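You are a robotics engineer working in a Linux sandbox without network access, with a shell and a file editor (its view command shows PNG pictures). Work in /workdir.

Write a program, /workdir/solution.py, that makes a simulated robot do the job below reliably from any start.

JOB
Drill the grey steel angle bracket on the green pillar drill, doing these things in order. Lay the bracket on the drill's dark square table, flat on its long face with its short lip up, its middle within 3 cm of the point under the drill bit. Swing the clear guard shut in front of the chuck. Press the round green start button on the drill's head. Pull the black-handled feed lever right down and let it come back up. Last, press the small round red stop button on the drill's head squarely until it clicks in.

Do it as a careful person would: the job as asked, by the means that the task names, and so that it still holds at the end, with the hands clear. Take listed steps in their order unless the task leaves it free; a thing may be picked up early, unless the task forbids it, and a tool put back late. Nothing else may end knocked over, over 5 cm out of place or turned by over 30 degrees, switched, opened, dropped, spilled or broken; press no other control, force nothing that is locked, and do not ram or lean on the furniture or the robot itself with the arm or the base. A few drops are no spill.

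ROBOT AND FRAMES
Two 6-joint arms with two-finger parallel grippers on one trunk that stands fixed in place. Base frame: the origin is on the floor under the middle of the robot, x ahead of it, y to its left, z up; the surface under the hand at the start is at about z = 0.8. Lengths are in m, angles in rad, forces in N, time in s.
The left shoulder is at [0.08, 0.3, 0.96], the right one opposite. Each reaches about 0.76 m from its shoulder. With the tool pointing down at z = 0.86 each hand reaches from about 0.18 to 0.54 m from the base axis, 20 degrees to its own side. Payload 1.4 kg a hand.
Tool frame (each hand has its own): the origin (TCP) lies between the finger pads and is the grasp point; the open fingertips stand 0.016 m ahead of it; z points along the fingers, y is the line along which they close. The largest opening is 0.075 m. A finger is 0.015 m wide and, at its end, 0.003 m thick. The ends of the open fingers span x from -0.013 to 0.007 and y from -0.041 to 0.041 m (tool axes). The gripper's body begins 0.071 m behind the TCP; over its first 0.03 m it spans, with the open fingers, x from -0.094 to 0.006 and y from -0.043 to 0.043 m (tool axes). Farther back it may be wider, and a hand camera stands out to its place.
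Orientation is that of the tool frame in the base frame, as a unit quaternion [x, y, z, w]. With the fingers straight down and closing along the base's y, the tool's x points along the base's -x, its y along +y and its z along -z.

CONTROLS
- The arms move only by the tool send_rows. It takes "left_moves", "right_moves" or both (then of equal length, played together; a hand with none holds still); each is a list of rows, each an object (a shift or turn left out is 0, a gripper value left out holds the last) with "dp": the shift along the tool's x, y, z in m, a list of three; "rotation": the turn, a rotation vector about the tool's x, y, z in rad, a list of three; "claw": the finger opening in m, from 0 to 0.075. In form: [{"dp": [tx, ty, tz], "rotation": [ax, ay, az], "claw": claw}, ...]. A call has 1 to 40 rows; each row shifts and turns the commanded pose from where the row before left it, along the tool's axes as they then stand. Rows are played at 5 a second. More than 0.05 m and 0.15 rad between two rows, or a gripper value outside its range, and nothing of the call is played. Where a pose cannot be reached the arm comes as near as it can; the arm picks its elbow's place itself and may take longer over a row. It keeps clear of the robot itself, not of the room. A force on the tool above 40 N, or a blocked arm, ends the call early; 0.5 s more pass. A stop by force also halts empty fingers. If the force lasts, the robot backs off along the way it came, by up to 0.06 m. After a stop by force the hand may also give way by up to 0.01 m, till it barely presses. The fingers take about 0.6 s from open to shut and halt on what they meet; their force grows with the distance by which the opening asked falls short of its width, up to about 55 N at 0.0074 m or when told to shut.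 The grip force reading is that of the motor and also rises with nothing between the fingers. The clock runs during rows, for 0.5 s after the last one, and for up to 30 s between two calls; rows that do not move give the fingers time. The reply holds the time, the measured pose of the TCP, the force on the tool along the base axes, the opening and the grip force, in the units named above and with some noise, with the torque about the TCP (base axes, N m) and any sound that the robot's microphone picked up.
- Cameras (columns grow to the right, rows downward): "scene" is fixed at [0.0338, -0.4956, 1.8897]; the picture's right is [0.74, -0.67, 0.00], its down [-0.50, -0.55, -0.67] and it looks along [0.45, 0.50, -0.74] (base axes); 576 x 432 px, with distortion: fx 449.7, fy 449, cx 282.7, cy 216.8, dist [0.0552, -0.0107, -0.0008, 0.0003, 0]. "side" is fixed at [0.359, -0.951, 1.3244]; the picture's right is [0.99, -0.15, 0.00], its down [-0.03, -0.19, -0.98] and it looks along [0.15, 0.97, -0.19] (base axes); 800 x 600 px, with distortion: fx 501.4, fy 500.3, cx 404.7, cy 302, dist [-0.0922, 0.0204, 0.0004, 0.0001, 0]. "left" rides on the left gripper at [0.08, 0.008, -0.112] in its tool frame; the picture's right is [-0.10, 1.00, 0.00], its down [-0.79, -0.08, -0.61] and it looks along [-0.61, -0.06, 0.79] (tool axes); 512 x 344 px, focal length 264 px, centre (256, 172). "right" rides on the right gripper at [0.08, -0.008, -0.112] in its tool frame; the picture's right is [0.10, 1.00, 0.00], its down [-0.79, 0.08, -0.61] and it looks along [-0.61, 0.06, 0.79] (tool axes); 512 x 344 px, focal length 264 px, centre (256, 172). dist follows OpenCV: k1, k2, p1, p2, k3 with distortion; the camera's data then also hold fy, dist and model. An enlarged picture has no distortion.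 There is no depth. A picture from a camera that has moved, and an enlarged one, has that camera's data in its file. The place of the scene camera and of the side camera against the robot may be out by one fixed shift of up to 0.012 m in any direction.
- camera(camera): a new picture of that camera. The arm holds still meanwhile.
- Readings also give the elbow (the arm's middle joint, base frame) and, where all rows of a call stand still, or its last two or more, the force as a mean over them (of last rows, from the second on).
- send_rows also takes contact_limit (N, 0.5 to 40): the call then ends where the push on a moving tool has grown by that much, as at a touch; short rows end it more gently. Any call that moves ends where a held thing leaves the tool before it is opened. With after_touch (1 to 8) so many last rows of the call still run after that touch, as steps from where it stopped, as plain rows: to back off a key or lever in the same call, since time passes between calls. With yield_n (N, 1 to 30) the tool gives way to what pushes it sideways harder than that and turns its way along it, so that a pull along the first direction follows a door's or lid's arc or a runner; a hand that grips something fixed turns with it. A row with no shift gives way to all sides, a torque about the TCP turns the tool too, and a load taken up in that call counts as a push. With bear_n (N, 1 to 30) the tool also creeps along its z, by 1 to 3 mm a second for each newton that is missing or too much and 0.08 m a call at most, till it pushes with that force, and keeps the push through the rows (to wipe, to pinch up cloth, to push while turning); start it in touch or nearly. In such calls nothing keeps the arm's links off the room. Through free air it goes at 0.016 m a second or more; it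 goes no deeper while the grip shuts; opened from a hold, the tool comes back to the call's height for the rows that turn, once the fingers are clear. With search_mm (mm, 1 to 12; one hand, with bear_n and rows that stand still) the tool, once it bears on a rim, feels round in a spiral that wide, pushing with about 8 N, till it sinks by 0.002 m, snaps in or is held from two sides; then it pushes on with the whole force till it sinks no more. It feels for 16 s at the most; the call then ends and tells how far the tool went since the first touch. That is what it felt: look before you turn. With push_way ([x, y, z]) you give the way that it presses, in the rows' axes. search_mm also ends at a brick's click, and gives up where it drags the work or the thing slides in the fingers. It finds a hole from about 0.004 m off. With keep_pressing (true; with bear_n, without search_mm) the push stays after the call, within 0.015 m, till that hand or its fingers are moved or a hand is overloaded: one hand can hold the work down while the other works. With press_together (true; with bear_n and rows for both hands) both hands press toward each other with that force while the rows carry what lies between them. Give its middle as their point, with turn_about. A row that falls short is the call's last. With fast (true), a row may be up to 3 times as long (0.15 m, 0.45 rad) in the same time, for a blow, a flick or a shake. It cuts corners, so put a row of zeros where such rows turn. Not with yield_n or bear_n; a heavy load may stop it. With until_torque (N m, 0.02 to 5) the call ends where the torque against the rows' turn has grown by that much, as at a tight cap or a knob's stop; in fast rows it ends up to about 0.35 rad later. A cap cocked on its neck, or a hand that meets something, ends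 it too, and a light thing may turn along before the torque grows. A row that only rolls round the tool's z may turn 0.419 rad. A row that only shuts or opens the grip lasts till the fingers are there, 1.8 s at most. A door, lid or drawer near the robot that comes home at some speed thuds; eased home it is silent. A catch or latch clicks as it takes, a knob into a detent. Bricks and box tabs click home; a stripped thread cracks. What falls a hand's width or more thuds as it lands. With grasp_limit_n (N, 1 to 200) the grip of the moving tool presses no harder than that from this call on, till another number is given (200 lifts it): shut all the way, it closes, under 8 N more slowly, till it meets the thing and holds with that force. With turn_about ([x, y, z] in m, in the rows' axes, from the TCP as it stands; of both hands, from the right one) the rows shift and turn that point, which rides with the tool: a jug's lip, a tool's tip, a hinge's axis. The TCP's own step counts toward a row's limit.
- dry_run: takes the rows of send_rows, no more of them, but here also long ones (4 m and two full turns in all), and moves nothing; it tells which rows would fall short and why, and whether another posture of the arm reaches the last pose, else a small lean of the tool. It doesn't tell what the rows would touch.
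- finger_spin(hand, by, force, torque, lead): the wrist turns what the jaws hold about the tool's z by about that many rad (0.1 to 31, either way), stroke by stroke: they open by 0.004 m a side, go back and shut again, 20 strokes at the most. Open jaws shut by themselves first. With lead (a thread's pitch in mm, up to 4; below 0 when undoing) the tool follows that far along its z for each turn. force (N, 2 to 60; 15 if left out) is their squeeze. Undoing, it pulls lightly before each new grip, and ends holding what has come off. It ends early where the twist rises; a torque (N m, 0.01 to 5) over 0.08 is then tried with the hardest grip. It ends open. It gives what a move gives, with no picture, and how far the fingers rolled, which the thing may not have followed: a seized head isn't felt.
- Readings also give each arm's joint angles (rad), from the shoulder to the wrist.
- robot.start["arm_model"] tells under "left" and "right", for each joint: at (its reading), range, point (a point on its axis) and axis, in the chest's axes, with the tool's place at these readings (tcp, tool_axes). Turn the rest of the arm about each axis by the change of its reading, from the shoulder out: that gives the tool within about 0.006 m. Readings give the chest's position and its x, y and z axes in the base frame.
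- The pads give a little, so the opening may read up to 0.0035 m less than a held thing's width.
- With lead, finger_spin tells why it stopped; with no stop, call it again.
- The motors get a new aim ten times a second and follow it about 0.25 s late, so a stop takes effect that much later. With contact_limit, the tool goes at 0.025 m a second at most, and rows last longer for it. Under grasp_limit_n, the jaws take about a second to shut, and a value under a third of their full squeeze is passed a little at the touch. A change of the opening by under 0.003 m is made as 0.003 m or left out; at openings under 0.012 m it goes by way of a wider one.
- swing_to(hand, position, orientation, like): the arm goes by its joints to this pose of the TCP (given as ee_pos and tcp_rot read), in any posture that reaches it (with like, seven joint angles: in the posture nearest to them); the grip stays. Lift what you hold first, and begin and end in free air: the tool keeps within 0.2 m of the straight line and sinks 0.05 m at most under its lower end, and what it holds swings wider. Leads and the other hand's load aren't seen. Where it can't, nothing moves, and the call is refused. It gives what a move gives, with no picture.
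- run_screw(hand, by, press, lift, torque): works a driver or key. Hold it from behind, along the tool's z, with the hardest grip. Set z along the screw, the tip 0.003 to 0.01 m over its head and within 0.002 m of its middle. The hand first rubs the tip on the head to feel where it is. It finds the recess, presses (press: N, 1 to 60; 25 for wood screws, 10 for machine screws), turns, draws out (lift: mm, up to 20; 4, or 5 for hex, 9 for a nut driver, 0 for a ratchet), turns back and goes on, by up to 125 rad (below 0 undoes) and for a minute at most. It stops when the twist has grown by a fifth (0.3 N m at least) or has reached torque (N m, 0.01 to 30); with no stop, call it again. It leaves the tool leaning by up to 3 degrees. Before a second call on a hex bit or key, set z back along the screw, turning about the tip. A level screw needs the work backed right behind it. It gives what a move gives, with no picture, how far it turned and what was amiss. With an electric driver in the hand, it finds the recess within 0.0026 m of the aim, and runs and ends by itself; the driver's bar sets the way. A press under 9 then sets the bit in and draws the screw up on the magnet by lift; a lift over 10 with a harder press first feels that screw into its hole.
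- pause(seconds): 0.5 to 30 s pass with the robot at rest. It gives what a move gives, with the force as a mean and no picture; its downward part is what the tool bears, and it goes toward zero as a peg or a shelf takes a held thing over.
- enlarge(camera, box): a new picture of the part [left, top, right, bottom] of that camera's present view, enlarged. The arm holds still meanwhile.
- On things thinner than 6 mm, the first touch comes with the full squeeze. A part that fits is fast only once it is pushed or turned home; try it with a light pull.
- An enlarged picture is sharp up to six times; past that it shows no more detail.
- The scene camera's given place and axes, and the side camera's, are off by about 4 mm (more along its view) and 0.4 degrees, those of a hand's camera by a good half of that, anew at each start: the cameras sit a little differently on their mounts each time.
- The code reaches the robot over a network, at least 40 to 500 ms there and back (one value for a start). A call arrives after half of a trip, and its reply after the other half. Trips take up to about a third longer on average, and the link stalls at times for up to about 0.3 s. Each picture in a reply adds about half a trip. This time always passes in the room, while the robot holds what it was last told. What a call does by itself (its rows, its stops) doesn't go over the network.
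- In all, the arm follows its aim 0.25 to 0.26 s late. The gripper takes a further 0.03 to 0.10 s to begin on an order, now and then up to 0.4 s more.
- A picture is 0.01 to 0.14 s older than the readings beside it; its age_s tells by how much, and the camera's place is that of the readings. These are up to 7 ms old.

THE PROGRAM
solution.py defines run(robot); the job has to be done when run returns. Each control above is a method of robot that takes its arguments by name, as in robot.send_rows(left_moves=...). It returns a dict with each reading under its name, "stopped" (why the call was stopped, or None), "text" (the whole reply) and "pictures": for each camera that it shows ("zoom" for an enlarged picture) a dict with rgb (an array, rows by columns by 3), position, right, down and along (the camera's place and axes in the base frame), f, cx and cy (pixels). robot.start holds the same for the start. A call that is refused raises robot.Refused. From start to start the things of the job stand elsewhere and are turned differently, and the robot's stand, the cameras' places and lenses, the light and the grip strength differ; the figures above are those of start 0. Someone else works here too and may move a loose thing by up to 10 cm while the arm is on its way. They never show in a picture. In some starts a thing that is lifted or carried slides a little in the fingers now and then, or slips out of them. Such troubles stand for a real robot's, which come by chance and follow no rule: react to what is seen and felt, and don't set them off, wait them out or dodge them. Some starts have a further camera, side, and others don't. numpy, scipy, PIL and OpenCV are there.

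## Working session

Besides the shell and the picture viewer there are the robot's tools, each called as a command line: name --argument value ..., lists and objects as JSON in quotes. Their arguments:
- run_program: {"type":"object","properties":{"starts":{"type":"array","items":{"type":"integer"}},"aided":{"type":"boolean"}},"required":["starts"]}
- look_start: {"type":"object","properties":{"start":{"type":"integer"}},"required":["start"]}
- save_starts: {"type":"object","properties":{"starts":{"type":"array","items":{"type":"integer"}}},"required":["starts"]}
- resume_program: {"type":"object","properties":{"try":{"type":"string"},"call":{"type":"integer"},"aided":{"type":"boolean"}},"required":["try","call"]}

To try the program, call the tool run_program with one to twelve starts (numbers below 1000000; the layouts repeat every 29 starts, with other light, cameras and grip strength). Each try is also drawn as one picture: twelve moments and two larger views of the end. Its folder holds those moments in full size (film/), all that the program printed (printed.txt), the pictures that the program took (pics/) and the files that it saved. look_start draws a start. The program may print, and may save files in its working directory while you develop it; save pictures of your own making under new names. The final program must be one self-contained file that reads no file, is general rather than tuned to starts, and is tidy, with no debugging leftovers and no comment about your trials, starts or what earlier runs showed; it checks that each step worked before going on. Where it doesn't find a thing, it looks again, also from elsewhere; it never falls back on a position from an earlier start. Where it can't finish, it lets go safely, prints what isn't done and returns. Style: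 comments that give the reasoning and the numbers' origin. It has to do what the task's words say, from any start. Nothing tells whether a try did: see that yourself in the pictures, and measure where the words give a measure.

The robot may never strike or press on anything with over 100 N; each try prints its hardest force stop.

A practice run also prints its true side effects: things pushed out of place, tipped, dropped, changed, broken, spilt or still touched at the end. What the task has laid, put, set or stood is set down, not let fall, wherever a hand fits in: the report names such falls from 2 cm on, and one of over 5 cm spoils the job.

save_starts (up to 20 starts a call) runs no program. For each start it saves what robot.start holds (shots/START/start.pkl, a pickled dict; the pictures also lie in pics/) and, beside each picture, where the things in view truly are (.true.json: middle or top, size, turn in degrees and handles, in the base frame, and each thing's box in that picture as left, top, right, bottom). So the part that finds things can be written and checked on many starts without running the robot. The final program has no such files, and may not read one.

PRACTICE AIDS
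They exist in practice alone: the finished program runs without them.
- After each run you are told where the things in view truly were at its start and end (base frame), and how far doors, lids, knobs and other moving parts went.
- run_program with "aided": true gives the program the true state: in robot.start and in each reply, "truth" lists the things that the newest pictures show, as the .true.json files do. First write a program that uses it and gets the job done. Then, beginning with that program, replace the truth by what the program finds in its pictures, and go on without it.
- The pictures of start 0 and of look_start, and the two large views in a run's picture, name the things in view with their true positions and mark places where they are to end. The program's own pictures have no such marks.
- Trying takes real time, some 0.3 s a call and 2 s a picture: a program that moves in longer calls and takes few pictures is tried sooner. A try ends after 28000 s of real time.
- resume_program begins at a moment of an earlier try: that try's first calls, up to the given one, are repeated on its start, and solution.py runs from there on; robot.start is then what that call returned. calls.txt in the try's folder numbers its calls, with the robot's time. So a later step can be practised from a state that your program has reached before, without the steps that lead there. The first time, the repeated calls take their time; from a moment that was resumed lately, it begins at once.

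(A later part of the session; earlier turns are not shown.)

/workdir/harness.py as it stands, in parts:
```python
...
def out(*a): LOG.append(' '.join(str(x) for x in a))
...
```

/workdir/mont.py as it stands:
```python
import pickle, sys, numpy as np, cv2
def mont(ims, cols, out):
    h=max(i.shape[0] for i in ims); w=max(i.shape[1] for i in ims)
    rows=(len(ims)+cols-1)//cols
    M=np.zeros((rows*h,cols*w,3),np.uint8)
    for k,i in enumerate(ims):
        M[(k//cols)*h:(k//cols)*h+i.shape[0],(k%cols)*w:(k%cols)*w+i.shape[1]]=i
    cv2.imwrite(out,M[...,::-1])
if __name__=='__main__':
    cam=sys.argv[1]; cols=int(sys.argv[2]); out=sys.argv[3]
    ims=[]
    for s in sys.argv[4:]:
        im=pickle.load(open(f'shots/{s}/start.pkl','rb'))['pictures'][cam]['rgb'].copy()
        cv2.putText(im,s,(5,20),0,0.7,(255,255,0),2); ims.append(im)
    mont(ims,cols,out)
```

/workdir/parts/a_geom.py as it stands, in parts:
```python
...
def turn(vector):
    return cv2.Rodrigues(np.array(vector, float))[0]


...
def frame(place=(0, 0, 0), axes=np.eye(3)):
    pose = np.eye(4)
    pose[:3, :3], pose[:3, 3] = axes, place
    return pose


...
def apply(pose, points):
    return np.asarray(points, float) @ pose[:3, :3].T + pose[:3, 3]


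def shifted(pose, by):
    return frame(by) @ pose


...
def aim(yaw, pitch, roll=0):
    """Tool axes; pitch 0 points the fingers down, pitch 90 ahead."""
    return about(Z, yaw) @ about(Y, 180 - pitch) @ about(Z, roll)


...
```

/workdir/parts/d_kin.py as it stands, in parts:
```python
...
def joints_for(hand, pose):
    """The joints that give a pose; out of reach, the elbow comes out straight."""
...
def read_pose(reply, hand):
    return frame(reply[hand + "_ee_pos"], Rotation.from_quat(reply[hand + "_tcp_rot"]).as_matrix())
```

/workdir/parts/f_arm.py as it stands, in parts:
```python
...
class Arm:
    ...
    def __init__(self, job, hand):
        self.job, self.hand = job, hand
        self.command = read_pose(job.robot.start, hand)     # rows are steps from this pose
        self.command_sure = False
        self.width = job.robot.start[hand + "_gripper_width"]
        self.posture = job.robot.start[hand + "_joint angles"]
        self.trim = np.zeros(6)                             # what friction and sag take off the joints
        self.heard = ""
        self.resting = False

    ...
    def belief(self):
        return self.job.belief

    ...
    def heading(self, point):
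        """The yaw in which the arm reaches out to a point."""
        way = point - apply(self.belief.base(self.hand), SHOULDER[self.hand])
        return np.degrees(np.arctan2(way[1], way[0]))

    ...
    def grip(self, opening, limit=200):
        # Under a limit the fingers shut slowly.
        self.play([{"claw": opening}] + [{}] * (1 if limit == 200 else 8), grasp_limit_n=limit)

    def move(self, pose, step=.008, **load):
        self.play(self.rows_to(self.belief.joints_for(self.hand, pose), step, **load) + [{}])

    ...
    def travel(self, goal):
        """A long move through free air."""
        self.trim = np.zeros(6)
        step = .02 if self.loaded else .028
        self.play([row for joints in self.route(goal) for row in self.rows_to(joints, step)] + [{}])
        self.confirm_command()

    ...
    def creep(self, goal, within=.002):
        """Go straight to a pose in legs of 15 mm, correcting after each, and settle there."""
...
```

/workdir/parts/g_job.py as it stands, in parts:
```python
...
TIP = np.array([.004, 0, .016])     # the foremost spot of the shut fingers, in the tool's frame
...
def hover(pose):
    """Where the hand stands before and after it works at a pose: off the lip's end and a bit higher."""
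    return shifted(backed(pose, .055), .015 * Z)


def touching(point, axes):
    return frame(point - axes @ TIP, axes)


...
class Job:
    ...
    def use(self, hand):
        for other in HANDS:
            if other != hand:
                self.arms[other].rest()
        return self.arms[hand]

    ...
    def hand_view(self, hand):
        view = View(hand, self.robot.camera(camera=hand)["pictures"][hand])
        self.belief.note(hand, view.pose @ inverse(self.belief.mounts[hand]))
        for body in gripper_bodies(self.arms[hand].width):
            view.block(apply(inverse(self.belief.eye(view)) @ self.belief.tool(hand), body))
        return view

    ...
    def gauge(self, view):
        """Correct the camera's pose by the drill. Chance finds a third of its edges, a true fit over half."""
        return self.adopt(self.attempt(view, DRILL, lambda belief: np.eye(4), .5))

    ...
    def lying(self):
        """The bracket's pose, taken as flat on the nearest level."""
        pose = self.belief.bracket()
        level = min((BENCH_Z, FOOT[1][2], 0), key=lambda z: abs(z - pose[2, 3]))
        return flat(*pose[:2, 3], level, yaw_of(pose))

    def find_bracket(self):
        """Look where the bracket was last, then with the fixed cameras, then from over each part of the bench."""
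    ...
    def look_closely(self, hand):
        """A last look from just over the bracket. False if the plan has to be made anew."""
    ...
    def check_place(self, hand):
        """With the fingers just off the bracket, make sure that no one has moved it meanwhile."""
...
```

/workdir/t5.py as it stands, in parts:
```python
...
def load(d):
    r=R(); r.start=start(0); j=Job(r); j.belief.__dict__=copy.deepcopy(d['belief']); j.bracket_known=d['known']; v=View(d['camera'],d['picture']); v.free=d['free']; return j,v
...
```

View /workdir/runs/040_start181/film.png

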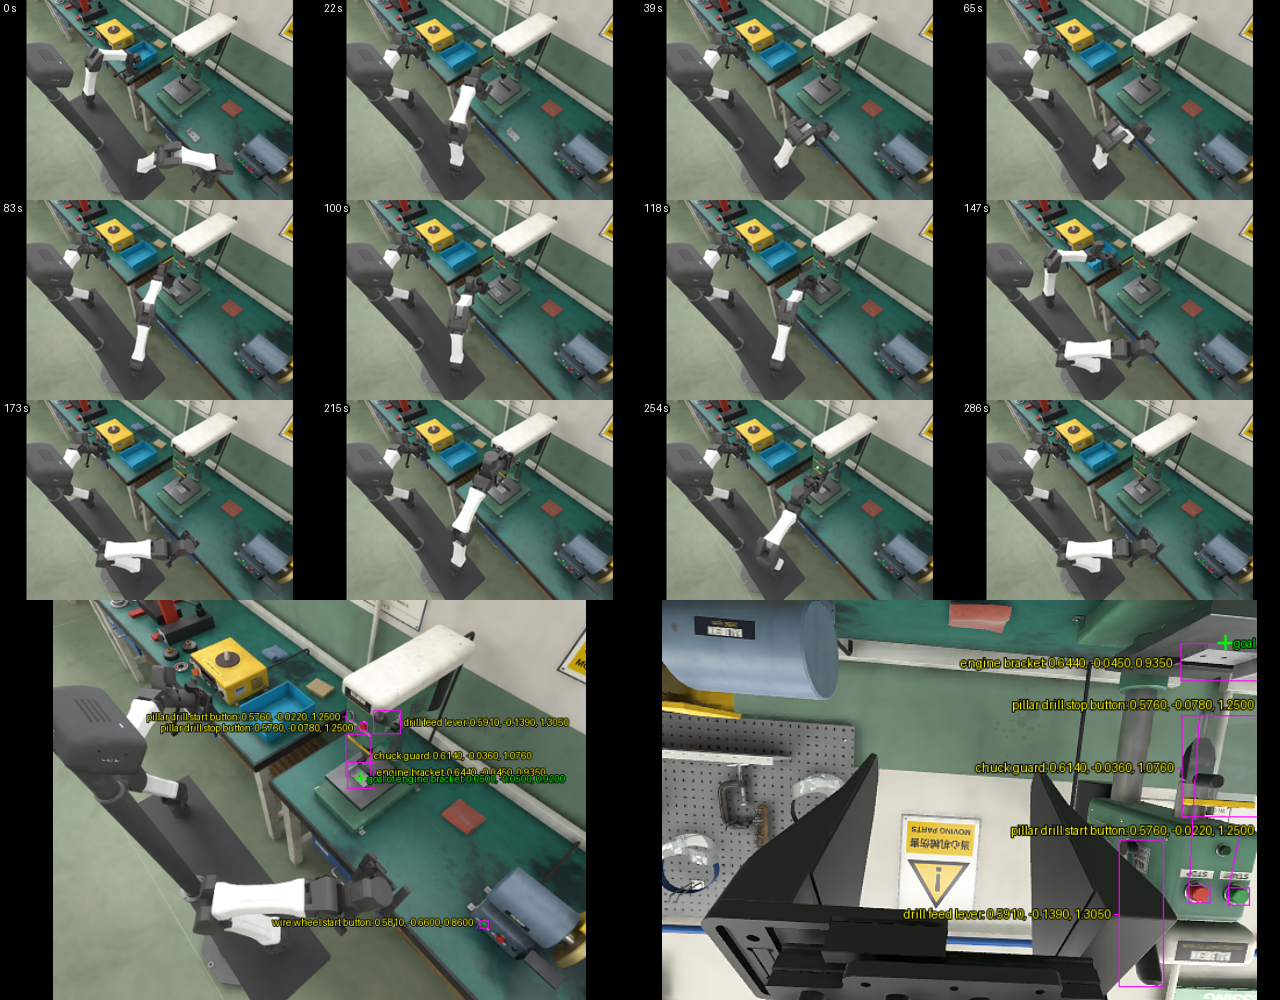

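```bash
cd /workdir && ls runs/040_start181 runs/040_start181/film && cat runs/040_start181/printed.txt && sed -n 1,80p runs/040_start181/calls.txt | cut -c1-170; ls runs | tr '\n' ' '
```

```text
runs/040_start181:
calls.txt
film
film.png
pics
printed.txt
solution.py

runs/040_start181/film:
00_0s.png
01_22s.png
02_39s.png
03_65s.png
04_83s.png
05_100s.png
06_118s.png
07_147s.png
08_173s.png
09_215s.png
10_254s.png
11_286s.png
Trying again: the right hand was stopped: stopped in row 5 (right hand): the held thing left the tool; the commanded pose is now the measured one
The bracket is drilled and the drill is stopped.
1 4.7 s send_rows
2 8.2 s send_rows
3 8.9 s swing_to
4 10.8 s send_rows
5 14.2 s send_rows
6 15.0 s swing_to
7 15.1 s enlarge
8 21.9 s send_rows
9 21.9 s camera
10 25.6 s send_rows
11 25.7 s camera
12 27.2 s send_rows
13 27.3 s camera
14 30.4 s send_rows
15 30.5 s camera
16 32.2 s send_rows
17 33.4 s send_rows
18 34.6 s send_rows
19 35.8 s send_rows
20 37.0 s send_rows
21 38.2 s send_rows
22 39.4 s send_rows
23 41.4 s send_rows
24 42.4 s send_rows
25 43.4 s send_rows
26 45.6 s send_rows
27 46.8 s send_rows
28 48.8 s send_rows
29 49.5 s swing_to
30 52.4 s send_rows
31 52.4 s camera
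32 55.3 s send_rows
33 55.4 s camera
34 57.2 s send_rows
35 57.3 s camera
36 58.7 s send_rows
37 59.9 s send_rows
38 61.1 s send_rows
39 62.3 s send_rows
40 63.5 s send_rows
41 64.7 s send_rows
42 65.9 s send_rows
43 67.7 s send_rows
44 68.7 s send_rows
45 69.7 s send_rows
46 71.3 s send_rows
47 76.9 s send_rows
48 77.0 s camera
49 78.8 s send_rows
50 80.4 s send_rows
51 81.8 s send_rows
52 83.0 s send_rows
53 84.2 s send_rows
54 85.4 s send_rows
55 86.4 s send_rows
56 87.4 s send_rows
57 88.4 s send_rows
58 90.0 s send_rows
59 91.4 s send_rows
60 92.6 s send_rows
61 94.5 s send_rows
62 96.0 s send_rows
63 96.1 s camera
64 99.7 s send_rows
65 99.8 s camera
66 101.1 s send_rows
67 102.3 s send_rows
68 103.7 s send_rows
69 104.9 s send_rows
70 106.1 s send_rows
71 107.3 s send_rows
72 108.5 s send_rows
73 110.5 s send_rows
74 111.9 s send_rows
75 113.3 s send_rows
76 114.5 s send_rows
77 115.8 s send_rows
78 116.8 s send_rows
79 117.8 s send_rows
80 119.4 s send_rows
003_start28 003_start4 004_start2 005_start4 006_start6 007_start12 008_start13 008_start41 008_start8 009_start6 010_start6 011_start6 012_start6 013_start6 014_start1 014_start10 014_start17 015_start1 015_start24 015_start28 015_start3 016_start3 017_start3 018_start3 019_start3 020_start3 021_start1 021_start12 021_start28 021_start3 022_start12 022_start22 022_start24 022_start28 023_start28 024_start87 024_start92 024_start94 025_start87 026_start87 027_start87 028_start0 028_start11 028_start14 028_start9 029_start15 029_start16 029_start18 029_start26 030_start57 030_start86 031_start28 031_start57 032_start28 032_start86 033_start86 034_start86 035_start86 036_start117 036_start119 036_start128 036_start135 036_start136 036_start137 036_start138 036_start140 037_start139 037_start141 037_start143 037_start148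 037_start157 037_start167 038_start57 039_start86 040_start174 040_start175 040_start176 040_start177 040_start179 040_start181 
```

```bash
cd /workdir && cp solution.py keep/v5.py && cp -r parts keep/parts_v5 && cat keep/rake_exp.py && cat runs/039_start86/printed.txt | cut -c1-220 | tail -60 && cat harness.py lib.py rs.py
```

```text
import sys; sys.path.insert(0,'/workdir')
import harness, lib
from harness import out
from lib import *
def lay(j):
    j.find_bracket(); j.look_closely('right'); j.look_closely('right'); arm=j.use('right'); start=j.lying()
    spot=np.array([.025,-.041,0]); slide=pushed(start,spot,-X)[:5]
    path=[apply(slide[0],spot+.008*X)+.005*Z]+[apply(p,spot+.004*X)+.002*Z for p in slide[1:]]
    poses=[touching(p,aim(arm.heading(path[0]),64-4*k,90)) for k,p in enumerate(path)]
    out('elbows',[round(j.belief.joints_for('right',p)[2],2) for p in poses])
    def rep(tag,pose):
        o=j.robot.log[-1][2]; j.fixed_view('side',(.1,-.2,-.08),.1); B=j.robot.T['engine bracket']
        out('  ',tag,'tip',(apply(arm.pose,TIP)*1000).round(),'aim',(apply(pose,TIP)*1000).round(),'p%.0f'%np.degrees(np.arccos(-arm.pose[2,2])),'read',o['right_force'],'elb %.2f'%arm.belief.joints['right'][2],B['centre'],B['yaw'])
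    arm.travel(hover(shifted(poses[0],.02*Z))); j.check_place('right'); arm.grip(0)
    arm.creep(shifted(poses[0],.03*Z),within=.004); arm.creep(shifted(poses[0],.010*Z),within=.003); rep('over',poses[0])
    arm.trim=np.zeros(6); force=-5*Z
    for pose in poses+poses[-1:]:
        arm.move(pose,step=.008,force=force); rep('F',pose)
    arm.move(shifted(arm.pose,.05*Z)); arm.grip(.075); j.find_bracket()
    raise RuntimeError('enough')
Job.lay_bracket=lay
run=harness.run
['g_job.py", line 754, in run', '  File "solution.py", line 20, in lay', 'RuntimeError: enough']
calls 43 t 71.4 cpu 10
"development only: logs every call, and every fit against the truth"
import sys; sys.path.insert(0,'/workdir')
import lib, pickle, numpy as np, time, traceback
from lib import *
class Proxy:
    def __init__(s,robot,replay=None):
        s.r=robot; s.start=replay[0][2] if replay else robot.start; s.Refused=getattr(robot,'Refused',KeyError); s.log=[('start',{},s.start)]; s.T={}; s.take(s.start); s.replay=replay; s.t=0; s.cmd={h:read_pose(s.start,h) for h in HANDS}
    def take(s,o):
        for t in o.get('truth',[]) or []: s.T[t['name']]=t
        s.t=o.get('time',getattr(s,'t',0))
    def __getattr__(s,n):
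        def f(**k):
            if s.replay and len(s.log)<len(s.replay):
                assert s.replay[len(s.log)][0]==n,(len(s.log),n); o=s.replay[len(s.log)][2]
            else: o=getattr(s.r,n)(**k)
            rep=s.replay and len(s.log)<len(s.replay)
            if rep: k=s.replay[len(s.log)][1]
            for h in HANDS:
                for r in k.get(h+'_moves',[]): s.cmd[h]=s.cmd[h]@frame(r.get('dp',(0,0,0)),turn(r.get('rotation',(0,0,0))))
                if o.get('stopped') and (h+'_moves' in k): s.cmd[h]=read_pose(o,h)
                if rep and h+'_moves' in k: S['job'].arms[h].command=s.cmd[h]
            s.log.append((n,k,o)); s.take(o)
            ex=[l for l in o['text'].split('\n') if l.startswith(('heard','stopped')) or 'out of reach' in l or 'itself' in l]
            if ex: out('   !',len(s.log)-1,[e[:110] for e in ex])
            return o
        return f
LOG=[]; DATA=[]
def out(*a): LOG.append(' '.join(str(x) for x in a))
def P(T): return '(%.3f %.3f %.3f y%.0f)'%(*T[:3,3],yaw_of(T))
S={}
def instrument(px,pics):
    def wrap(cls,name,after=None,before=None):
        f=getattr(cls,name)
        def g(self,*a,**k):
            if cls is Job: S['job']=self
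            if before: before(self,*a,**k)
            r=f(self,*a,**k)
            if after: after(self,r,*a,**k)
            return r
        setattr(cls,name,g)
    def tb():
        B=px.T.get('engine bracket'); D=px.T.get('drill table')
        return '' if not B or not D else 'true (%.3f %.3f %.3f y%.0f t%s)'%(*(np.array(B['centre'])-D['top']-[0,0,.015]),B['yaw']-90,B['tilt'])
    def now(n): return px.T.get(n,{}).get('now')
    def head(n,fmt=lambda *a,**k:''): return lambda s,*a,**k: out('#%d t%.0f %s'%(len(px.log)-1,px.t,n),fmt(*a,**k))
    ft=Belief.fit
    def fit(b,view,shape,where,loose=False):
        T0=b.tool(view.camera) if view.camera in HANDS else None
        q=ft(b,view,shape,where,loose); S['q']=q; S['d']=twist_of(inverse(T0)@b.tool(view.camera)) if T0 is not None else np.zeros(6)
        if shape is BRACKET: S.setdefault('bq',[]).append(round(float(q),2))
        return q
    Belief.fit=fit
    def shot(j,v,tag):
        if v is None: return
        im=draw(j.belief,v,[(DRILL,np.eye(4))]+([(BRACKET,j.belief.bracket())] if j.bracket_known else [])); im=cv2.resize(im,(512,344))
        if v.camera in HANDS: im=np.ascontiguousarray(im[::-1,::-1])
        cv2.putText(im,'%d %s %s'%(len(px.log)-1,v.camera,tag),(5,18),0,.6,(255,255,0),2); pics[len(px.log)-1]=im
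    def ag(j,r,v): out('   gauge #%d'%(len(px.log)-1),v.camera,'q%.2f'%S['q'],np.degrees(S['d'][:3]).round(1),(S['d'][3:]*1000).round()); shot(j,v,'q%.2f'%S['q'])
    wrap(Job,'gauge',ag)
    def asb(j,r,v): out('   spot',r,sorted(S.pop('bq',[]))[::-1][:3],P(j.belief.bracket()),tb()); shot(j,v,str(r))
    def dump(j,v):
        if v is not None:
            B=px.T.get('engine bracket'); D=px.T.get('drill table')
            DATA.append(dict(call=len(px.log)-1,belief=copy.deepcopy(j.belief).__dict__,known=j.bracket_known,camera=v.camera,picture=list(px.log[-1][2]['pictures'].values())[0],free=v.free.copy(),
                true=B and D and (np.array(B['centre'])-D['top']-[0,0,.015],B['yaw']-90,B['tilt'])))
    wrap(Job,'spot_bracket',asb,before=dump)
    wrap(Job,'check_grip',lambda j,r,a: out('   grip',S.pop('bq',''),P(j.belief.bracket()),np.degrees(twist_of(j.belief.bracket())[:3]).round(1),'moved',np.degrees(j.belief.state[4:7]).round(1),(j.belief.state[7:10]*1000).round(),tb()))
    wrap(Job,'carry',before=head('carry',lambda w,t:'%s %s'%(w,P(t))))
    wrap(Job,'push',before=head('push',lambda sl,h,ps:'%s at %s %dcm to %s p%.0f r%.0f'%(h,apply(inverse(sl[0])@ps[0],TIP)[:2].round(3),len(sl)-1,P(sl[-1]),np.degrees(np.arccos(-ps[0][2,2])),np.degrees(np.arctan2(ps[0][2,1],-ps[0][2,0])))))
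    wrap(Job,'see_guard',lambda j,r,h: out('   guard',r,j.guard,'true',now('chuck guard')))
    wrap(Job,'see_lever',lambda j,r,h: out('   lever up',r,now('drill feed lever')))
    wrap(Job,'see_panel',lambda j,r,h: out('   panel',h,r[2]))
    def acp(j,r,h): out('   place',S.pop('bq',''),P(j.belief.bracket()),tb())
    wrap(Job,'check_place',acp); wrap(Job,'find_drill')
    for n in ('find_bracket','set_down','shut_guard','switch','pull_lever','recover','finish'): wrap(Job,n,before=head(n))
    def ac(a,r,goal,**k): a.miss(goal)>.003 and out('   creep',a.hand[0],'#%d'%(len(px.log)-1),((a.pose-goal)[:3,3]*1000).round(1),np.degrees(twist_of(inverse(goal)@a.pose)[:3]).round(1),'trim',np.degrees(a.trim).round(1))
    wrap(Arm,'creep',ac)
    def am(a,r,pose,step=0,**k):
        if 'force' in k and k['force'][2]<0: (LOG[-1].startswith('    lag') or out('    lag')); LOG[-1]+=' %d,%d,%d'%tuple(((a.pose-pose)[:3,3]*1000).round())
        elif 'force' in k: out('      push',a.hand[0],np.round(k['force'],1),((a.pose-pose)[:3,3]*1000).round(1),np.degrees(twist_of(inverse(pose)@a.pose)[:3]).round(1),'F',px.log[-1][2][a.hand+'_force'])
    wrap(Arm,'move',am)
    def at(a,r,pose,force,sq): (LOG[-1].startswith('    lev') or out('    lev')); LOG[-1]+=' %.0f/%.0f:%.0f'%(LEVER_REST-np.degrees(np.arctan2(a.pose[2,3]-.3,.02-a.pose[0,3])),now('drill feed lever') or 0,length(force))
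    wrap(Arm,'tug',at)
def run(robot,replay=None):
    px=Proxy(robot,replay); pics={}; instrument(px,pics); t0=time.process_time()
    lib.print=lambda *a: (out('PRINT',*a),print(*a))
    try: lib.run(px)
    except Exception: tb=[l for l in traceback.format_exc().split('\n') if l.startswith('  File') and 'harness' not in l]; tb=[l.split('/')[-1] for l in tb]+[traceback.format_exc().split('\n')[-2][:200]]; out(*tb); print(tb[-3:])
    out('calls',len(px.log),'t',px.t,'cpu %.0f'%(time.process_time()-t0)); print(LOG[-1])
    if robot is None: return pics
    pickle.dump(DATA,open('spots.pkl','wb'))
    open('dev.txt','w').write('\n'.join(LOG)+'\n'); pickle.dump(px.log,open('calls.pkl','wb')); pickle.dump({k:cv2.imencode('.jpg',v)[1] for k,v in pics.items()},open('shots.pkl','wb'))

def resume(runname,n):
    return lambda robot: run(robot,pickle.load(open(f'/workdir/runs/{runname}/calls.pkl','rb'))[:n+1])
import pickle,sys,glob,json,time
for f in sorted(glob.glob('/workdir/parts/[a-y]_*.py')): exec(compile(open(f).read(),f,'exec'))
from mont import mont
np.set_printoptions(precision=4,suppress=True,linewidth=170)
def truth(s):
    T={}
    for f in glob.glob(f'/workdir/shots/{s}/pics/*.true.json'):
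        for t in json.load(open(f))['things']: T[t['name']]=t
    return T
def start(s): return pickle.load(open(f'/workdir/shots/{s}/start.pkl','rb'))
def draw(b,view,things,z=1,gamma=.7):
    im=cv2.resize((255*(view.rgb/255.)**gamma*(.75+.25*view.free[...,None])).astype(np.uint8),None,fx=z,fy=z,interpolation=cv2.INTER_CUBIC)
    for sh,pose in things:
        P=inverse(b.eye(view))@pose; pts=apply(P,sh.edges(inverse(P)[:3,3],5/view.focal)[0])
        for u in view.pixels(pts[view.shows(pts)]): cv2.circle(im,tuple(np.round((u+.5)*z-.5).astype(int)),1,(255,0,255) if sh is DRILL else (255,255,0),-1 )
    return im
import sys,glob,re
# compact digest of a batch of runs
for d in sorted(glob.glob('runs/%s_start*'%sys.argv[1])):
    L=open(d+'/dev.txt').read().split('\n'); print('==',d[5:])
    for l in L:
        l=re.sub(r'(?<![\d])0\.',".",l); l=re.sub(' +',' ',l)
        m=re.search(r'gauge #\d+ \w+ q([\d.]+)',l)
        if m and (float(m.group(1))>.62 or 'all' not in sys.argv): continue
        if re.search(r'heard: click|panel|lever up True|switch|finish|pull_lever|set_down|find_bracket|shut_guard|guard True (90|0) |push . \[2\. \. \.\]|PRINT The br',l): continue
        if l.startswith(' lev '): w=l.split(); l=' lev '+' '.join(w[10:-10:2]+w[-13:-9:2]+w[-1:])
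        if l: print(l[:170])
```

```bash
cd /workdir && cat runs/039_start86/dev.txt | cut -c1-230; cat runs/039_start86/calls.txt | tail -32 | tr '\n' ';'; cat vp.py; ls runs/039_start86/pics | head -50
```

```text
#6 t16 find_bracket 
#6 t16 finish 
   gauge #7 scene q0.94 [0. 0. 0.] [0. 0. 0.]
   spot True [0.87, 0.85, 0.72] (0.113 -0.170 -0.120 y0) true (0.112 -0.170 -0.120 y0 t0)
   gauge #9 right q0.97 [-2.3 -2.5 -1. ] [ -9.  12. -13.]
   gauge #11 right q0.90 [ 0.  -0.8 -0.5] [ 3. -5. -3.]
   spot True [0.99, 0.85] (0.112 -0.170 -0.119 y-0) true (0.112 -0.170 -0.120 y0 t0)
elbows [np.float64(0.42), np.float64(0.6), np.float64(0.65), np.float64(0.65), np.float64(0.62)]
   place [1.0] (0.112 -0.170 -0.119 y-0) true (0.112 -0.170 -0.120 y0 t0)
   creep r #22 [0.  0.1 3.2] [-0.1  0.   0. ] trim [-0.1 -0.4 -0.8  0.7  0.3 -0.3]
   over tip [ 144. -211. -105.] aim [ 145. -211. -115.] p64 read [0.3, 0.5, 0.7] elb 0.49 [0.712, 0.03, 0.815] 90.0
    lag -1,-1,-2
   F tip [ 144. -212. -117.] aim [ 145. -211. -115.] p64 read [9.2, 2.9, -0.2] elb 0.46 [0.712, 0.03, 0.815] 90.0
    lag 8,-1,20
   F tip [ 139. -214.  -98.] aim [ 131. -213. -118.] p63 read [-1.6, -0.8, 5.0] elb 0.62 [0.712, 0.03, 0.815] 90.0
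    lag 3,-1,-2
   F tip [ 125. -218. -120.] aim [ 121. -217. -118.] p58 read [15.3, 4.8, -0.3] elb 0.68 [0.712, 0.03, 0.815] 90.0
    lag 6,-1,-3
   F tip [ 118. -221. -120.] aim [ 111. -220. -118.] p54 read [6.6, 1.6, 0.9] elb 0.66 [0.712, 0.03, 0.815] 90.0
    lag 9,-2,-3
   F tip [ 110. -224. -120.] aim [ 101. -222. -118.] p50 read [5.9, 1.8, 1.9] elb 0.62 [0.712, 0.03, 0.815] 90.0
    lag 9,-2,-3
   F tip [ 110. -224. -120.] aim [ 101. -222. -118.] p50 read [6.9, 2.2, 1.6] elb 0.62 [0.712, 0.03, 0.815] 90.0
#40 t67 find_bracket 
   gauge #42 right q0.90 [ 0.4 -0.   0.1] [-2. -1.  0.]
   spot True [1.0, 0.95] (0.112 -0.170 -0.120 y0) true (0.112 -0.170 -0.120 y0 t0)
g_job.py", line 754, in run   File "solution.py", line 20, in lay RuntimeError: enough
calls 43 t 71.4 cpu 10
11 31.6 s camera;12 37.5 s send_rows;13 37.5 s camera;14 39.4 s send_rows;15 40.6 s send_rows;16 41.9 s send_rows;17 43.1 s send_rows;18 44.3 s send_rows;19 45.4 s send_rows;20 46.6 s send_rows;21 47.5 s send_rows;22 48.5 s send_rows;23 49.6 s send_rows;24 51.0 s send_rows;25 52.0 s send_rows;26 52.0 s enlarge;27 55.0 s send_rows;28 55.1 s enlarge;29 56.5 s send_rows;30 56.6 s enlarge;31 58.1 s send_rows;32 58.2 s enlarge;33 59.6 s send_rows;34 59.7 s enlarge;35 61.1 s send_rows;36 61.2 s enlarge;37 62.2 s send_rows;38 62.3 s enlarge;39 65.9 s send_rows;40 67.2 s send_rows;41 71.4 s send_rows;42 71.5 s camera;import sys,cv2,numpy as np,glob
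from mont import mont
run=sys.argv[1].replace('_','_start'); ims=[]
for n in sys.argv[3:]:
    f=glob.glob(f'runs/{run}/pics/{int(n):03d}_*.png')[0]; im=cv2.imread(f)[...,::-1]
    if 'left' in f or 'right' in f: im=im[::-1,::-1]
    im=np.ascontiguousarray((255*(im/255.)**.7).astype(np.uint8)); im=cv2.resize(im,(512,344)); cv2.putText(im,f.split('/')[-1],(5,18),0,.6,(255,255,0),2); ims.append(im)
mont(ims,int(sys.argv[2]),'v/a.png')
000_left.json
000_left.png
000_right.json
000_right.png
000_scene.json
000_scene.png
000_side.json
000_side.png
009_zoom.json
009_zoom.png
012_right.json
012_right.png
015_right.json
015_right.png
018_right.json
018_right.png
033_zoom.json
033_zoom.png
036_zoom.json
036_zoom.png
038_zoom.json
038_zoom.png
040_zoom.json
040_zoom.png
042_zoom.json
042_zoom.png
045_zoom.json
045_zoom.png
047_zoom.json
047_zoom.png
052_right.json
052_right.png
```

```bash
cd /workdir && cat > t15.py <<'E'
import sys; from lib import *
L=pickle.load(open('runs/%s/calls.pkl'%sys.argv[1].replace('_','_start'),'rb'))
a,b=int(sys.argv[2]),int(sys.argv[3]); h='right'
cmd=read_pose(L[0][2],h); t=0
for i,(n,k,o) in enumerate(L):
    qs=[]
    for r in k.get(h+'_moves',[]): cmd=cmd@frame(r.get('dp',(0,0,0)),turn(r.get('rotation',(0,0,0)))); qs.append(joints_for(h,cmd))
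    if o.get('stopped') and (h+'_moves' in k): cmd=read_pose(o,h)
    if a<=i<=b and qs:
        print(i,len(qs),'dt %.1f'%(o['time']-t),'cmd',np.round(qs[-1],3),'read',np.round(joints_for(h,read_pose(o,h)),3),'tip',(apply(read_pose(o,h),TIP)*1000).round(),'cmdtip',(apply(cmd,TIP)*1000).round(),o[h+'_joint angles'] if len(sys.argv)>4 else '')
        ex=[l for l in o['text'].split('\n') if not l.startswith(('left','right','chest','time'))]
        if len(sys.argv)>4: print('     ',ex)
    t=o.get('time',t)
E
OMP_NUM_THREADS=1 python3 t15.py 039_86 20 37 v | cut -c1-330
```

```text
20 3 dt 1.2 cmd [0.311 1.47  0.492 0.121 0.054 1.591] read [0.311 1.491 0.452 0.136 0.05  1.59 ] tip [762. -14. 826.] cmdtip [760. -15. 825.] [0.311, 1.491, 0.0, 0.452, 0.134, 1.52, 1.59]
      []
21 2 dt 0.9 cmd [0.31  1.466 0.508 0.126 0.056 1.589] read [0.312 1.47  0.531 0.108 0.05  1.594] tip [755. -16. 810.] cmdtip [757. -15. 819.] [0.311, 1.47, 0.0, 0.531, 0.108, 1.52, 1.593]
      []
22 2 dt 1.0 cmd [0.31  1.462 0.492 0.136 0.056 1.584] read [0.311 1.472 0.489 0.136 0.052 1.589] tip [758. -15. 822.] cmdtip [759. -15. 827.] [0.311, 1.478, 0.0, 0.476, 0.143, 1.518, 1.588]
      []
23 3 dt 1.1 cmd [0.31  1.479 0.492 0.118 0.057 1.584] read [0.31  1.491 0.457 0.143 0.054 1.588] tip [760. -15. 822.] cmdtip [759. -15. 819.] [0.311, 1.494, 0.0, 0.449, 0.148, 1.517, 1.588]
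      []
24 4 dt 1.4 cmd [0.311 1.517 0.492 0.086 0.055 1.584] read [0.311 1.508 0.482 0.096 0.054 1.588] tip [759. -15. 807.] cmdtip [757. -15. 798.] [0.311, 1.506, 0.0, 0.485, 0.093, 1.518, 1.588]
      []
25 2 dt 1.0 cmd [0.31  1.527 0.492 0.087 0.052 1.584] read [0.311 1.517 0.489 0.09  0.052 1.589] tip [757. -16. 799.] cmdtip [756. -16. 791.] [0.311, 1.522, 0.0, 0.48, 0.094, 1.518, 1.588]
      []
27 11 dt 3.0 cmd [0.311 1.592 0.492 0.19  0.038 1.569] read [0.309 1.555 0.457 0.086 0.06  1.581] tip [757. -16. 787.] cmdtip [729. -27. 722.] [0.309, 1.555, 0.0, 0.457, 0.086, 1.513, 1.581]
      []
29 4 dt 1.5 cmd [0.316 1.497 0.635 0.206 0.03  1.568] read [0.313 1.432 0.624 0.051 0.041 1.59 ] tip [752. -18. 806.] cmdtip [714. -30. 723.] [0.312, 1.433, 0.0, 0.623, 0.051, 1.532, 1.59]
      []
31 4 dt 1.6 cmd [0.316 1.446 0.677 0.279 0.026 1.564] read [0.315 1.404 0.68  0.122 0.032 1.587] tip [736. -23. 785.] cmdtip [703. -35. 727.] [0.316, 1.407, 0.0, 0.677, 0.124, 1.538, 1.587]
      []
33 4 dt 1.5 cmd [0.317 1.414 0.682 0.369 0.021 1.561] read [0.316 1.389 0.657 0.224 0.026 1.583] tip [728. -26. 785.] cmdtip [692. -38. 731.] [0.316, 1.389, 0.0, 0.658, 0.223, 1.545, 1.583]
      []
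35 4 dt 1.5 cmd [0.32  1.403 0.648 0.477 0.014 1.56 ] read [0.317 1.381 0.622 0.331 0.02  1.583] tip [720. -29. 785.] cmdtip [682. -40. 735.] [0.318, 1.379, 0.0, 0.627, 0.328, 1.552, 1.583]
      []
37 2 dt 1.1 cmd [0.32  1.403 0.648 0.477 0.014 1.56 ] read [0.317 1.381 0.622 0.331 0.02  1.583] tip [720. -29. 786.] cmdtip [682. -40. 735.] [0.318, 1.379, 0.0, 0.627, 0.328, 1.552, 1.583]
      []
```

```bash
cd /workdir && OMP_NUM_THREADS=1 python3 vp.py 039_86 3 33 36 38 40 42 45
```

```text
(no output)
```

View /workdir/v/a.png

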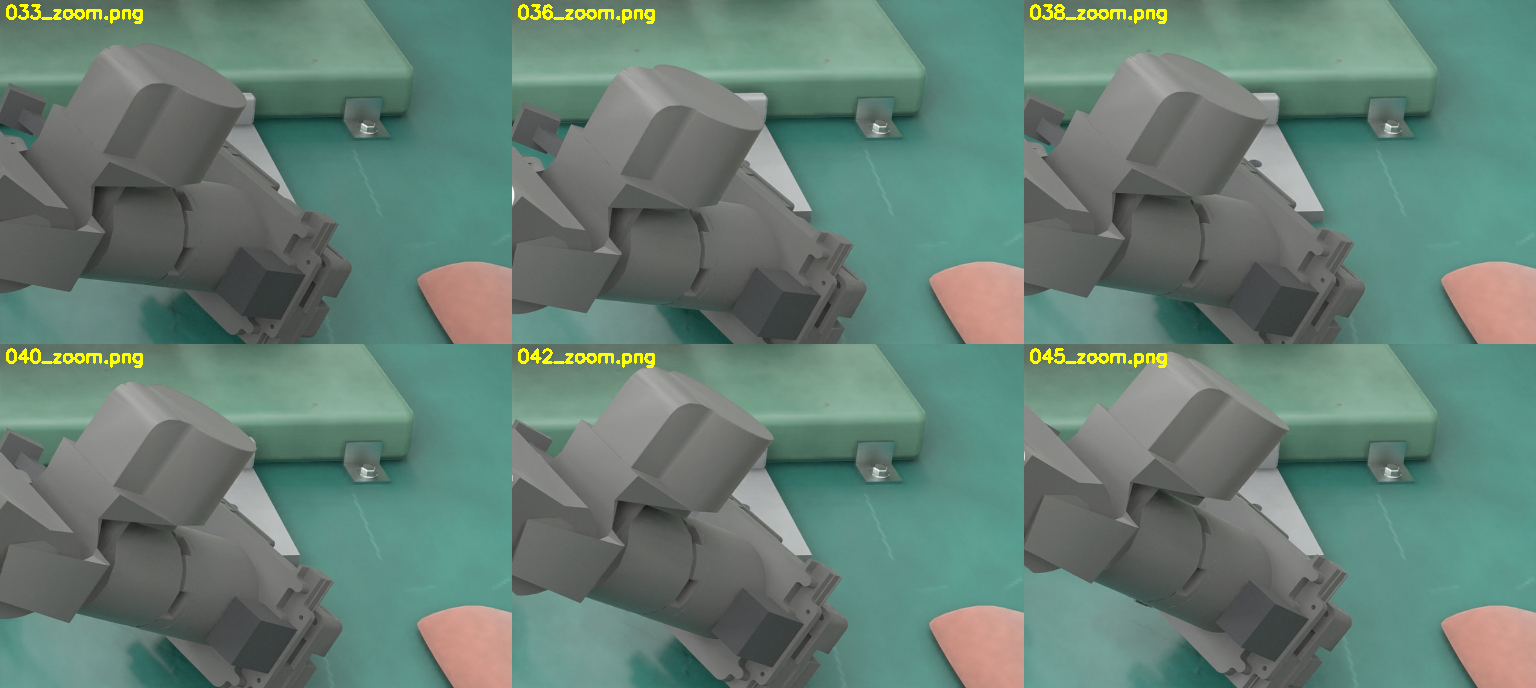

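```bash
cd /workdir && cat > solution.py <<'E'
import sys; sys.path.insert(0,'/workdir')
import harness, lib
from harness import out
from lib import *
def lay(j):
    j.find_bracket(); j.look_closely('right'); j.look_closely('right'); arm=j.use('right'); start=j.lying()
    spot=np.array([.025,-.036,0])
    first=apply(start,spot+.007*X)+.005*Z
    hd=arm.heading(first)
    pose0=touching(first,aim(hd,64,90))
    def rep(tag,pose):
        o=j.robot.log[-1][2]; t0=(apply(arm.pose,TIP)*1000).round()
        v=j.hand_view('right'); g=j.gauge(v); B=j.robot.T['engine bracket']
        out('  ',tag,'tip',t0,'seen',(apply(arm.pose,TIP)*1000).round(),'aim',(apply(pose,TIP)*1000).round(),'p%.0f'%np.degrees(np.arccos(-arm.pose[2,2])),'read',o['right_force'],'elb %.2f'%arm.belief.joints['right'][2],B['centre'],B['yaw'])
    arm.travel(hover(shifted(pose0,.02*Z))); j.check_place('right'); arm.grip(0)
    arm.creep(shifted(pose0,.03*Z),within=.004); rep('high',pose0); arm.creep(shifted(pose0,.012*Z),within=.003); rep('over',pose0)
    arm.creep(shifted(pose0,.008*Z),within=.003); rep('over',pose0)
    arm.trim=np.zeros(6); force=-4*Z
    for k in range(6):
        pose=touching(first-.008*k*X,aim(hd,64-3*k,90))
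        arm.move(pose,step=.008,force=force); rep('F',pose)
    arm.move(shifted(arm.pose,.05*Z)); arm.grip(.075); j.find_bracket()
    raise RuntimeError('enough')
Job.lay_bracket=lay
run=harness.run
E
```

```text
(no output)
```

run_program --starts '[86]' --aided true

```text
start 86: the program ran to its end; ended at 75 s after 48 calls; force stops 0; side effects: none; picture: runs/041_start86/film.png
truly, at the start (base frame, m): engine bracket middle [0.712, 0.03, 0.815], turned 90.0 degrees; drill table top [0.6, 0.2, 0.92], turned -90.0 degrees; chuck guard middle [0.583, 0.317, 1.076], turned to 90.0 degrees (shut 0.0, open 100.0); pillar drill start button middle [0.526, 0.228, 1.25], slid to -0.0 (shut 0.0, open 0.004); drill feed lever middle [0.541, 0.111, 1.305], turned to -0.0 degrees (shut 0.0, open 100.0); pillar drill stop button middle [0.526, 0.172, 1.25], slid to -0.0 (shut 0.0, open 0.004); wire wheel stop button middle [0.531, -0.465, 0.86], slid to -0.0 (shut 0.0, open 0.004); drill chuck middle [0.6, 0.2, 1.069], turned to 0.0 degrees (shut 0.0, open 360.0); wire brush wheel middle [0.62, -0.58, 0.96], turned to 0.0 degrees (shut 0.0, open 360.0); drill quill middle [0.6, 0.2, 1.143], slid to -0.0 (shut 0.0, open 0.08); hand tools drawer middle [0.553, 0.0, 0.659], slid to 0.0 (shut 0.0, open 0.359)
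truly, at the end (base frame, m): engine bracket middle [0.712, 0.03, 0.815], turned 90.0 degrees; drill table top [0.6, 0.2, 0.92], turned -90.0 degrees; chuck guard middle [0.583, 0.317, 1.076], turned to 90.0 degrees (shut 0.0, open 100.0); pillar drill start button middle [0.526, 0.228, 1.25], slid to -0.0 (shut 0.0, open 0.004); drill feed lever middle [0.541, 0.111, 1.305], turned to -0.0 degrees (shut 0.0, open 100.0); pillar drill stop button middle [0.526, 0.172, 1.25], slid to -0.0 (shut 0.0, open 0.004); drill chuck middle [0.6, 0.2, 1.069], turned to 0.0 degrees (shut 0.0, open 360.0); hand tools drawer middle [0.553, 0.0, 0.659], slid to 0.0 (shut 0.0, open 0.359); drill quill middle [0.6, 0.2, 1.143], slid to -0.0 (shut 0.0, open 0.08); shop rag middle [0.843, -0.135, 0.805], its own corners [[0.899, -0.192, 0.801], [0.901, -0.185, 0.802], [0.897, -0.183, 0.804], [0.883, -0.189, 0.806]], 33% lying open; wire wheel start button middle [0.531, -0.41, 0.86], slid to -0.0 (shut 0.0, open 0.004)
truly, parts that move: chuck guard turns from 0 (shut) to 100 (open) degrees: 90 at the start, 90 to 90 on the way, 90 at the end; pillar drill start button slides from 0 (shut) to 4 (open) mm: -0 at the start, -0 to -0 on the way, -0 at the end; drill feed lever turns from 0 (shut) to 100 (open) degrees: -0 at the start, -0 to -0 on the way, -0 at the end; pillar drill stop button slides from 0 (shut) to 4 (open) mm: -0 at the start, -0 to -0 on the way, -0 at the end; wire wheel stop button slides from 0 (shut) to 4 (open) mm: -0 at the start, -0 to -0 on the way, -0 at the end; drill chuck turns from 0 (shut) to 360 (open) degrees: 0 at the start, 0 to 0 on the way, 0 at the end; wire brush wheel turns from 0 (shut) to 360 (open) degrees: 0 at the start, 0 to 0 on the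 way, 0 at the end; drill quill slides from 0 (shut) to 80 (open) mm: -0 at the start, -0 to -0 on the way, -0 at the end
['g_job.py", line 754, in run', '  File "solution.py", line 23, in lay', 'RuntimeError: enough']
calls 49 t 74.5 cpu 11
```

```bash
cd /workdir && cat runs/041_start86/dev.txt | cut -c1-200 | tail -n +8; cat vs.py
```

```text
   place [1.0] (0.113 -0.170 -0.119 y0) true (0.112 -0.170 -0.120 y0 t0)
   gauge #22 right q0.00 [0. 0. 0.] [0. 0. 0.]
   high tip [ 144. -205.  -83.] seen [ 144. -207.  -84.] aim [ 145. -206. -115.] p64 read [-3.7, -1.4, 0.5] elb 0.50 [0.712, 0.03, 0.815] 90.0
   gauge #28 right q0.00 [0. 0. 0.] [0. 0. 0.]
   over tip [ 143. -207. -102.] seen [ 142. -208. -103.] aim [ 145. -206. -115.] p64 read [-9.6, -3.4, 1.2] elb 0.57 [0.712, 0.03, 0.815] 90.0
   gauge #32 right q0.00 [0. 0. 0.] [0. 0. 0.]
   over tip [ 143. -206. -108.] seen [ 142. -207. -107.] aim [ 145. -206. -115.] p64 read [1.5, 0.7, 1.3] elb 0.52 [0.712, 0.03, 0.815] 90.0
    lag -2,-1,3
   gauge #34 right q0.00 [0. 0. 0.] [0. 0. 0.]
   F tip [ 143. -207. -112.] seen [ 143. -208. -112.] aim [ 145. -206. -115.] p64 read [-0.2, -0.1, 4.7] elb 0.50 [0.712, 0.03, 0.815] 90.0
    lag -1,-1,-5
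   gauge #36 right q0.00 [0. 0. 0.] [0. 0. 0.]
   F tip [ 136. -207. -120.] seen [ 135. -208. -122.] aim [ 137. -206. -115.] p60 read [-6.2, -2.3, 5.0] elb 0.48 [0.712, 0.03, 0.815] 90.0
    lag 4,-1,3
   gauge #38 right q0.00 [0. 0. 0.] [0. 0. 0.]
   F tip [ 134. -206. -112.] seen [ 133. -207. -111.] aim [ 129. -206. -115.] p60 read [0.4, -0.3, 2.8] elb 0.53 [0.712, 0.03, 0.815] 90.0
    lag 5,0,3
   gauge #40 right q0.00 [0. 0. 0.] [0. 0. 0.]
   F tip [ 126. -206. -111.] seen [ 125. -207. -111.] aim [ 121. -206. -115.] p57 read [4.3, 0.9, 1.7] elb 0.57 [0.712, 0.03, 0.815] 90.0
    lag 6,-1,3
   gauge #42 right q0.00 [0. 0. 0.] [0. 0. 0.]
   F tip [ 119. -207. -111.] seen [ 119. -207. -111.] aim [ 113. -206. -115.] p54 read [6.1, 1.6, 2.4] elb 0.51 [0.712, 0.03, 0.815] 90.0
    lag 5,0,3
   gauge #44 right q0.00 [0. 0. 0.] [0. 0. 0.]
   F tip [ 110. -206. -111.] seen [ 111. -206. -111.] aim [ 105. -206. -115.] p50 read [5.0, 0.3, 3.5] elb 0.47 [0.712, 0.03, 0.815] 90.0
#46 t70 find_bracket 
   gauge #48 right q0.89 [ 0.3 -0.3  0.1] [-1. -2.  1.]
   spot True [1.0, 0.91] (0.112 -0.170 -0.120 y0) true (0.112 -0.170 -0.120 y0 t0)
g_job.py", line 754, in run   File "solution.py", line 23, in lay RuntimeError: enough
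calls 49 t 74.5 cpu 11
import sys,pickle,cv2,glob
from mont import mont
sc=float(sys.argv[2]); ims=[]
for a in sys.argv[3:]:
    r,ks=a.split(':'); S=pickle.load(open('runs/%s_start%s/shots.pkl'%tuple(r.split('_')),'rb'))
    ims+=[cv2.resize(cv2.imdecode(S[k],1),None,fx=sc,fy=sc,interpolation=cv2.INTER_AREA) for k in ([int(k) for k in ks.split(',')] if ks else list(S))]
mont(ims,int(sys.argv[1]),'v/a.png')
```

```bash
cd /workdir && OMP_NUM_THREADS=1 python3 vs.py 3 1 041_86:22,32,34,36,38,42
```

```text
(no output)
```

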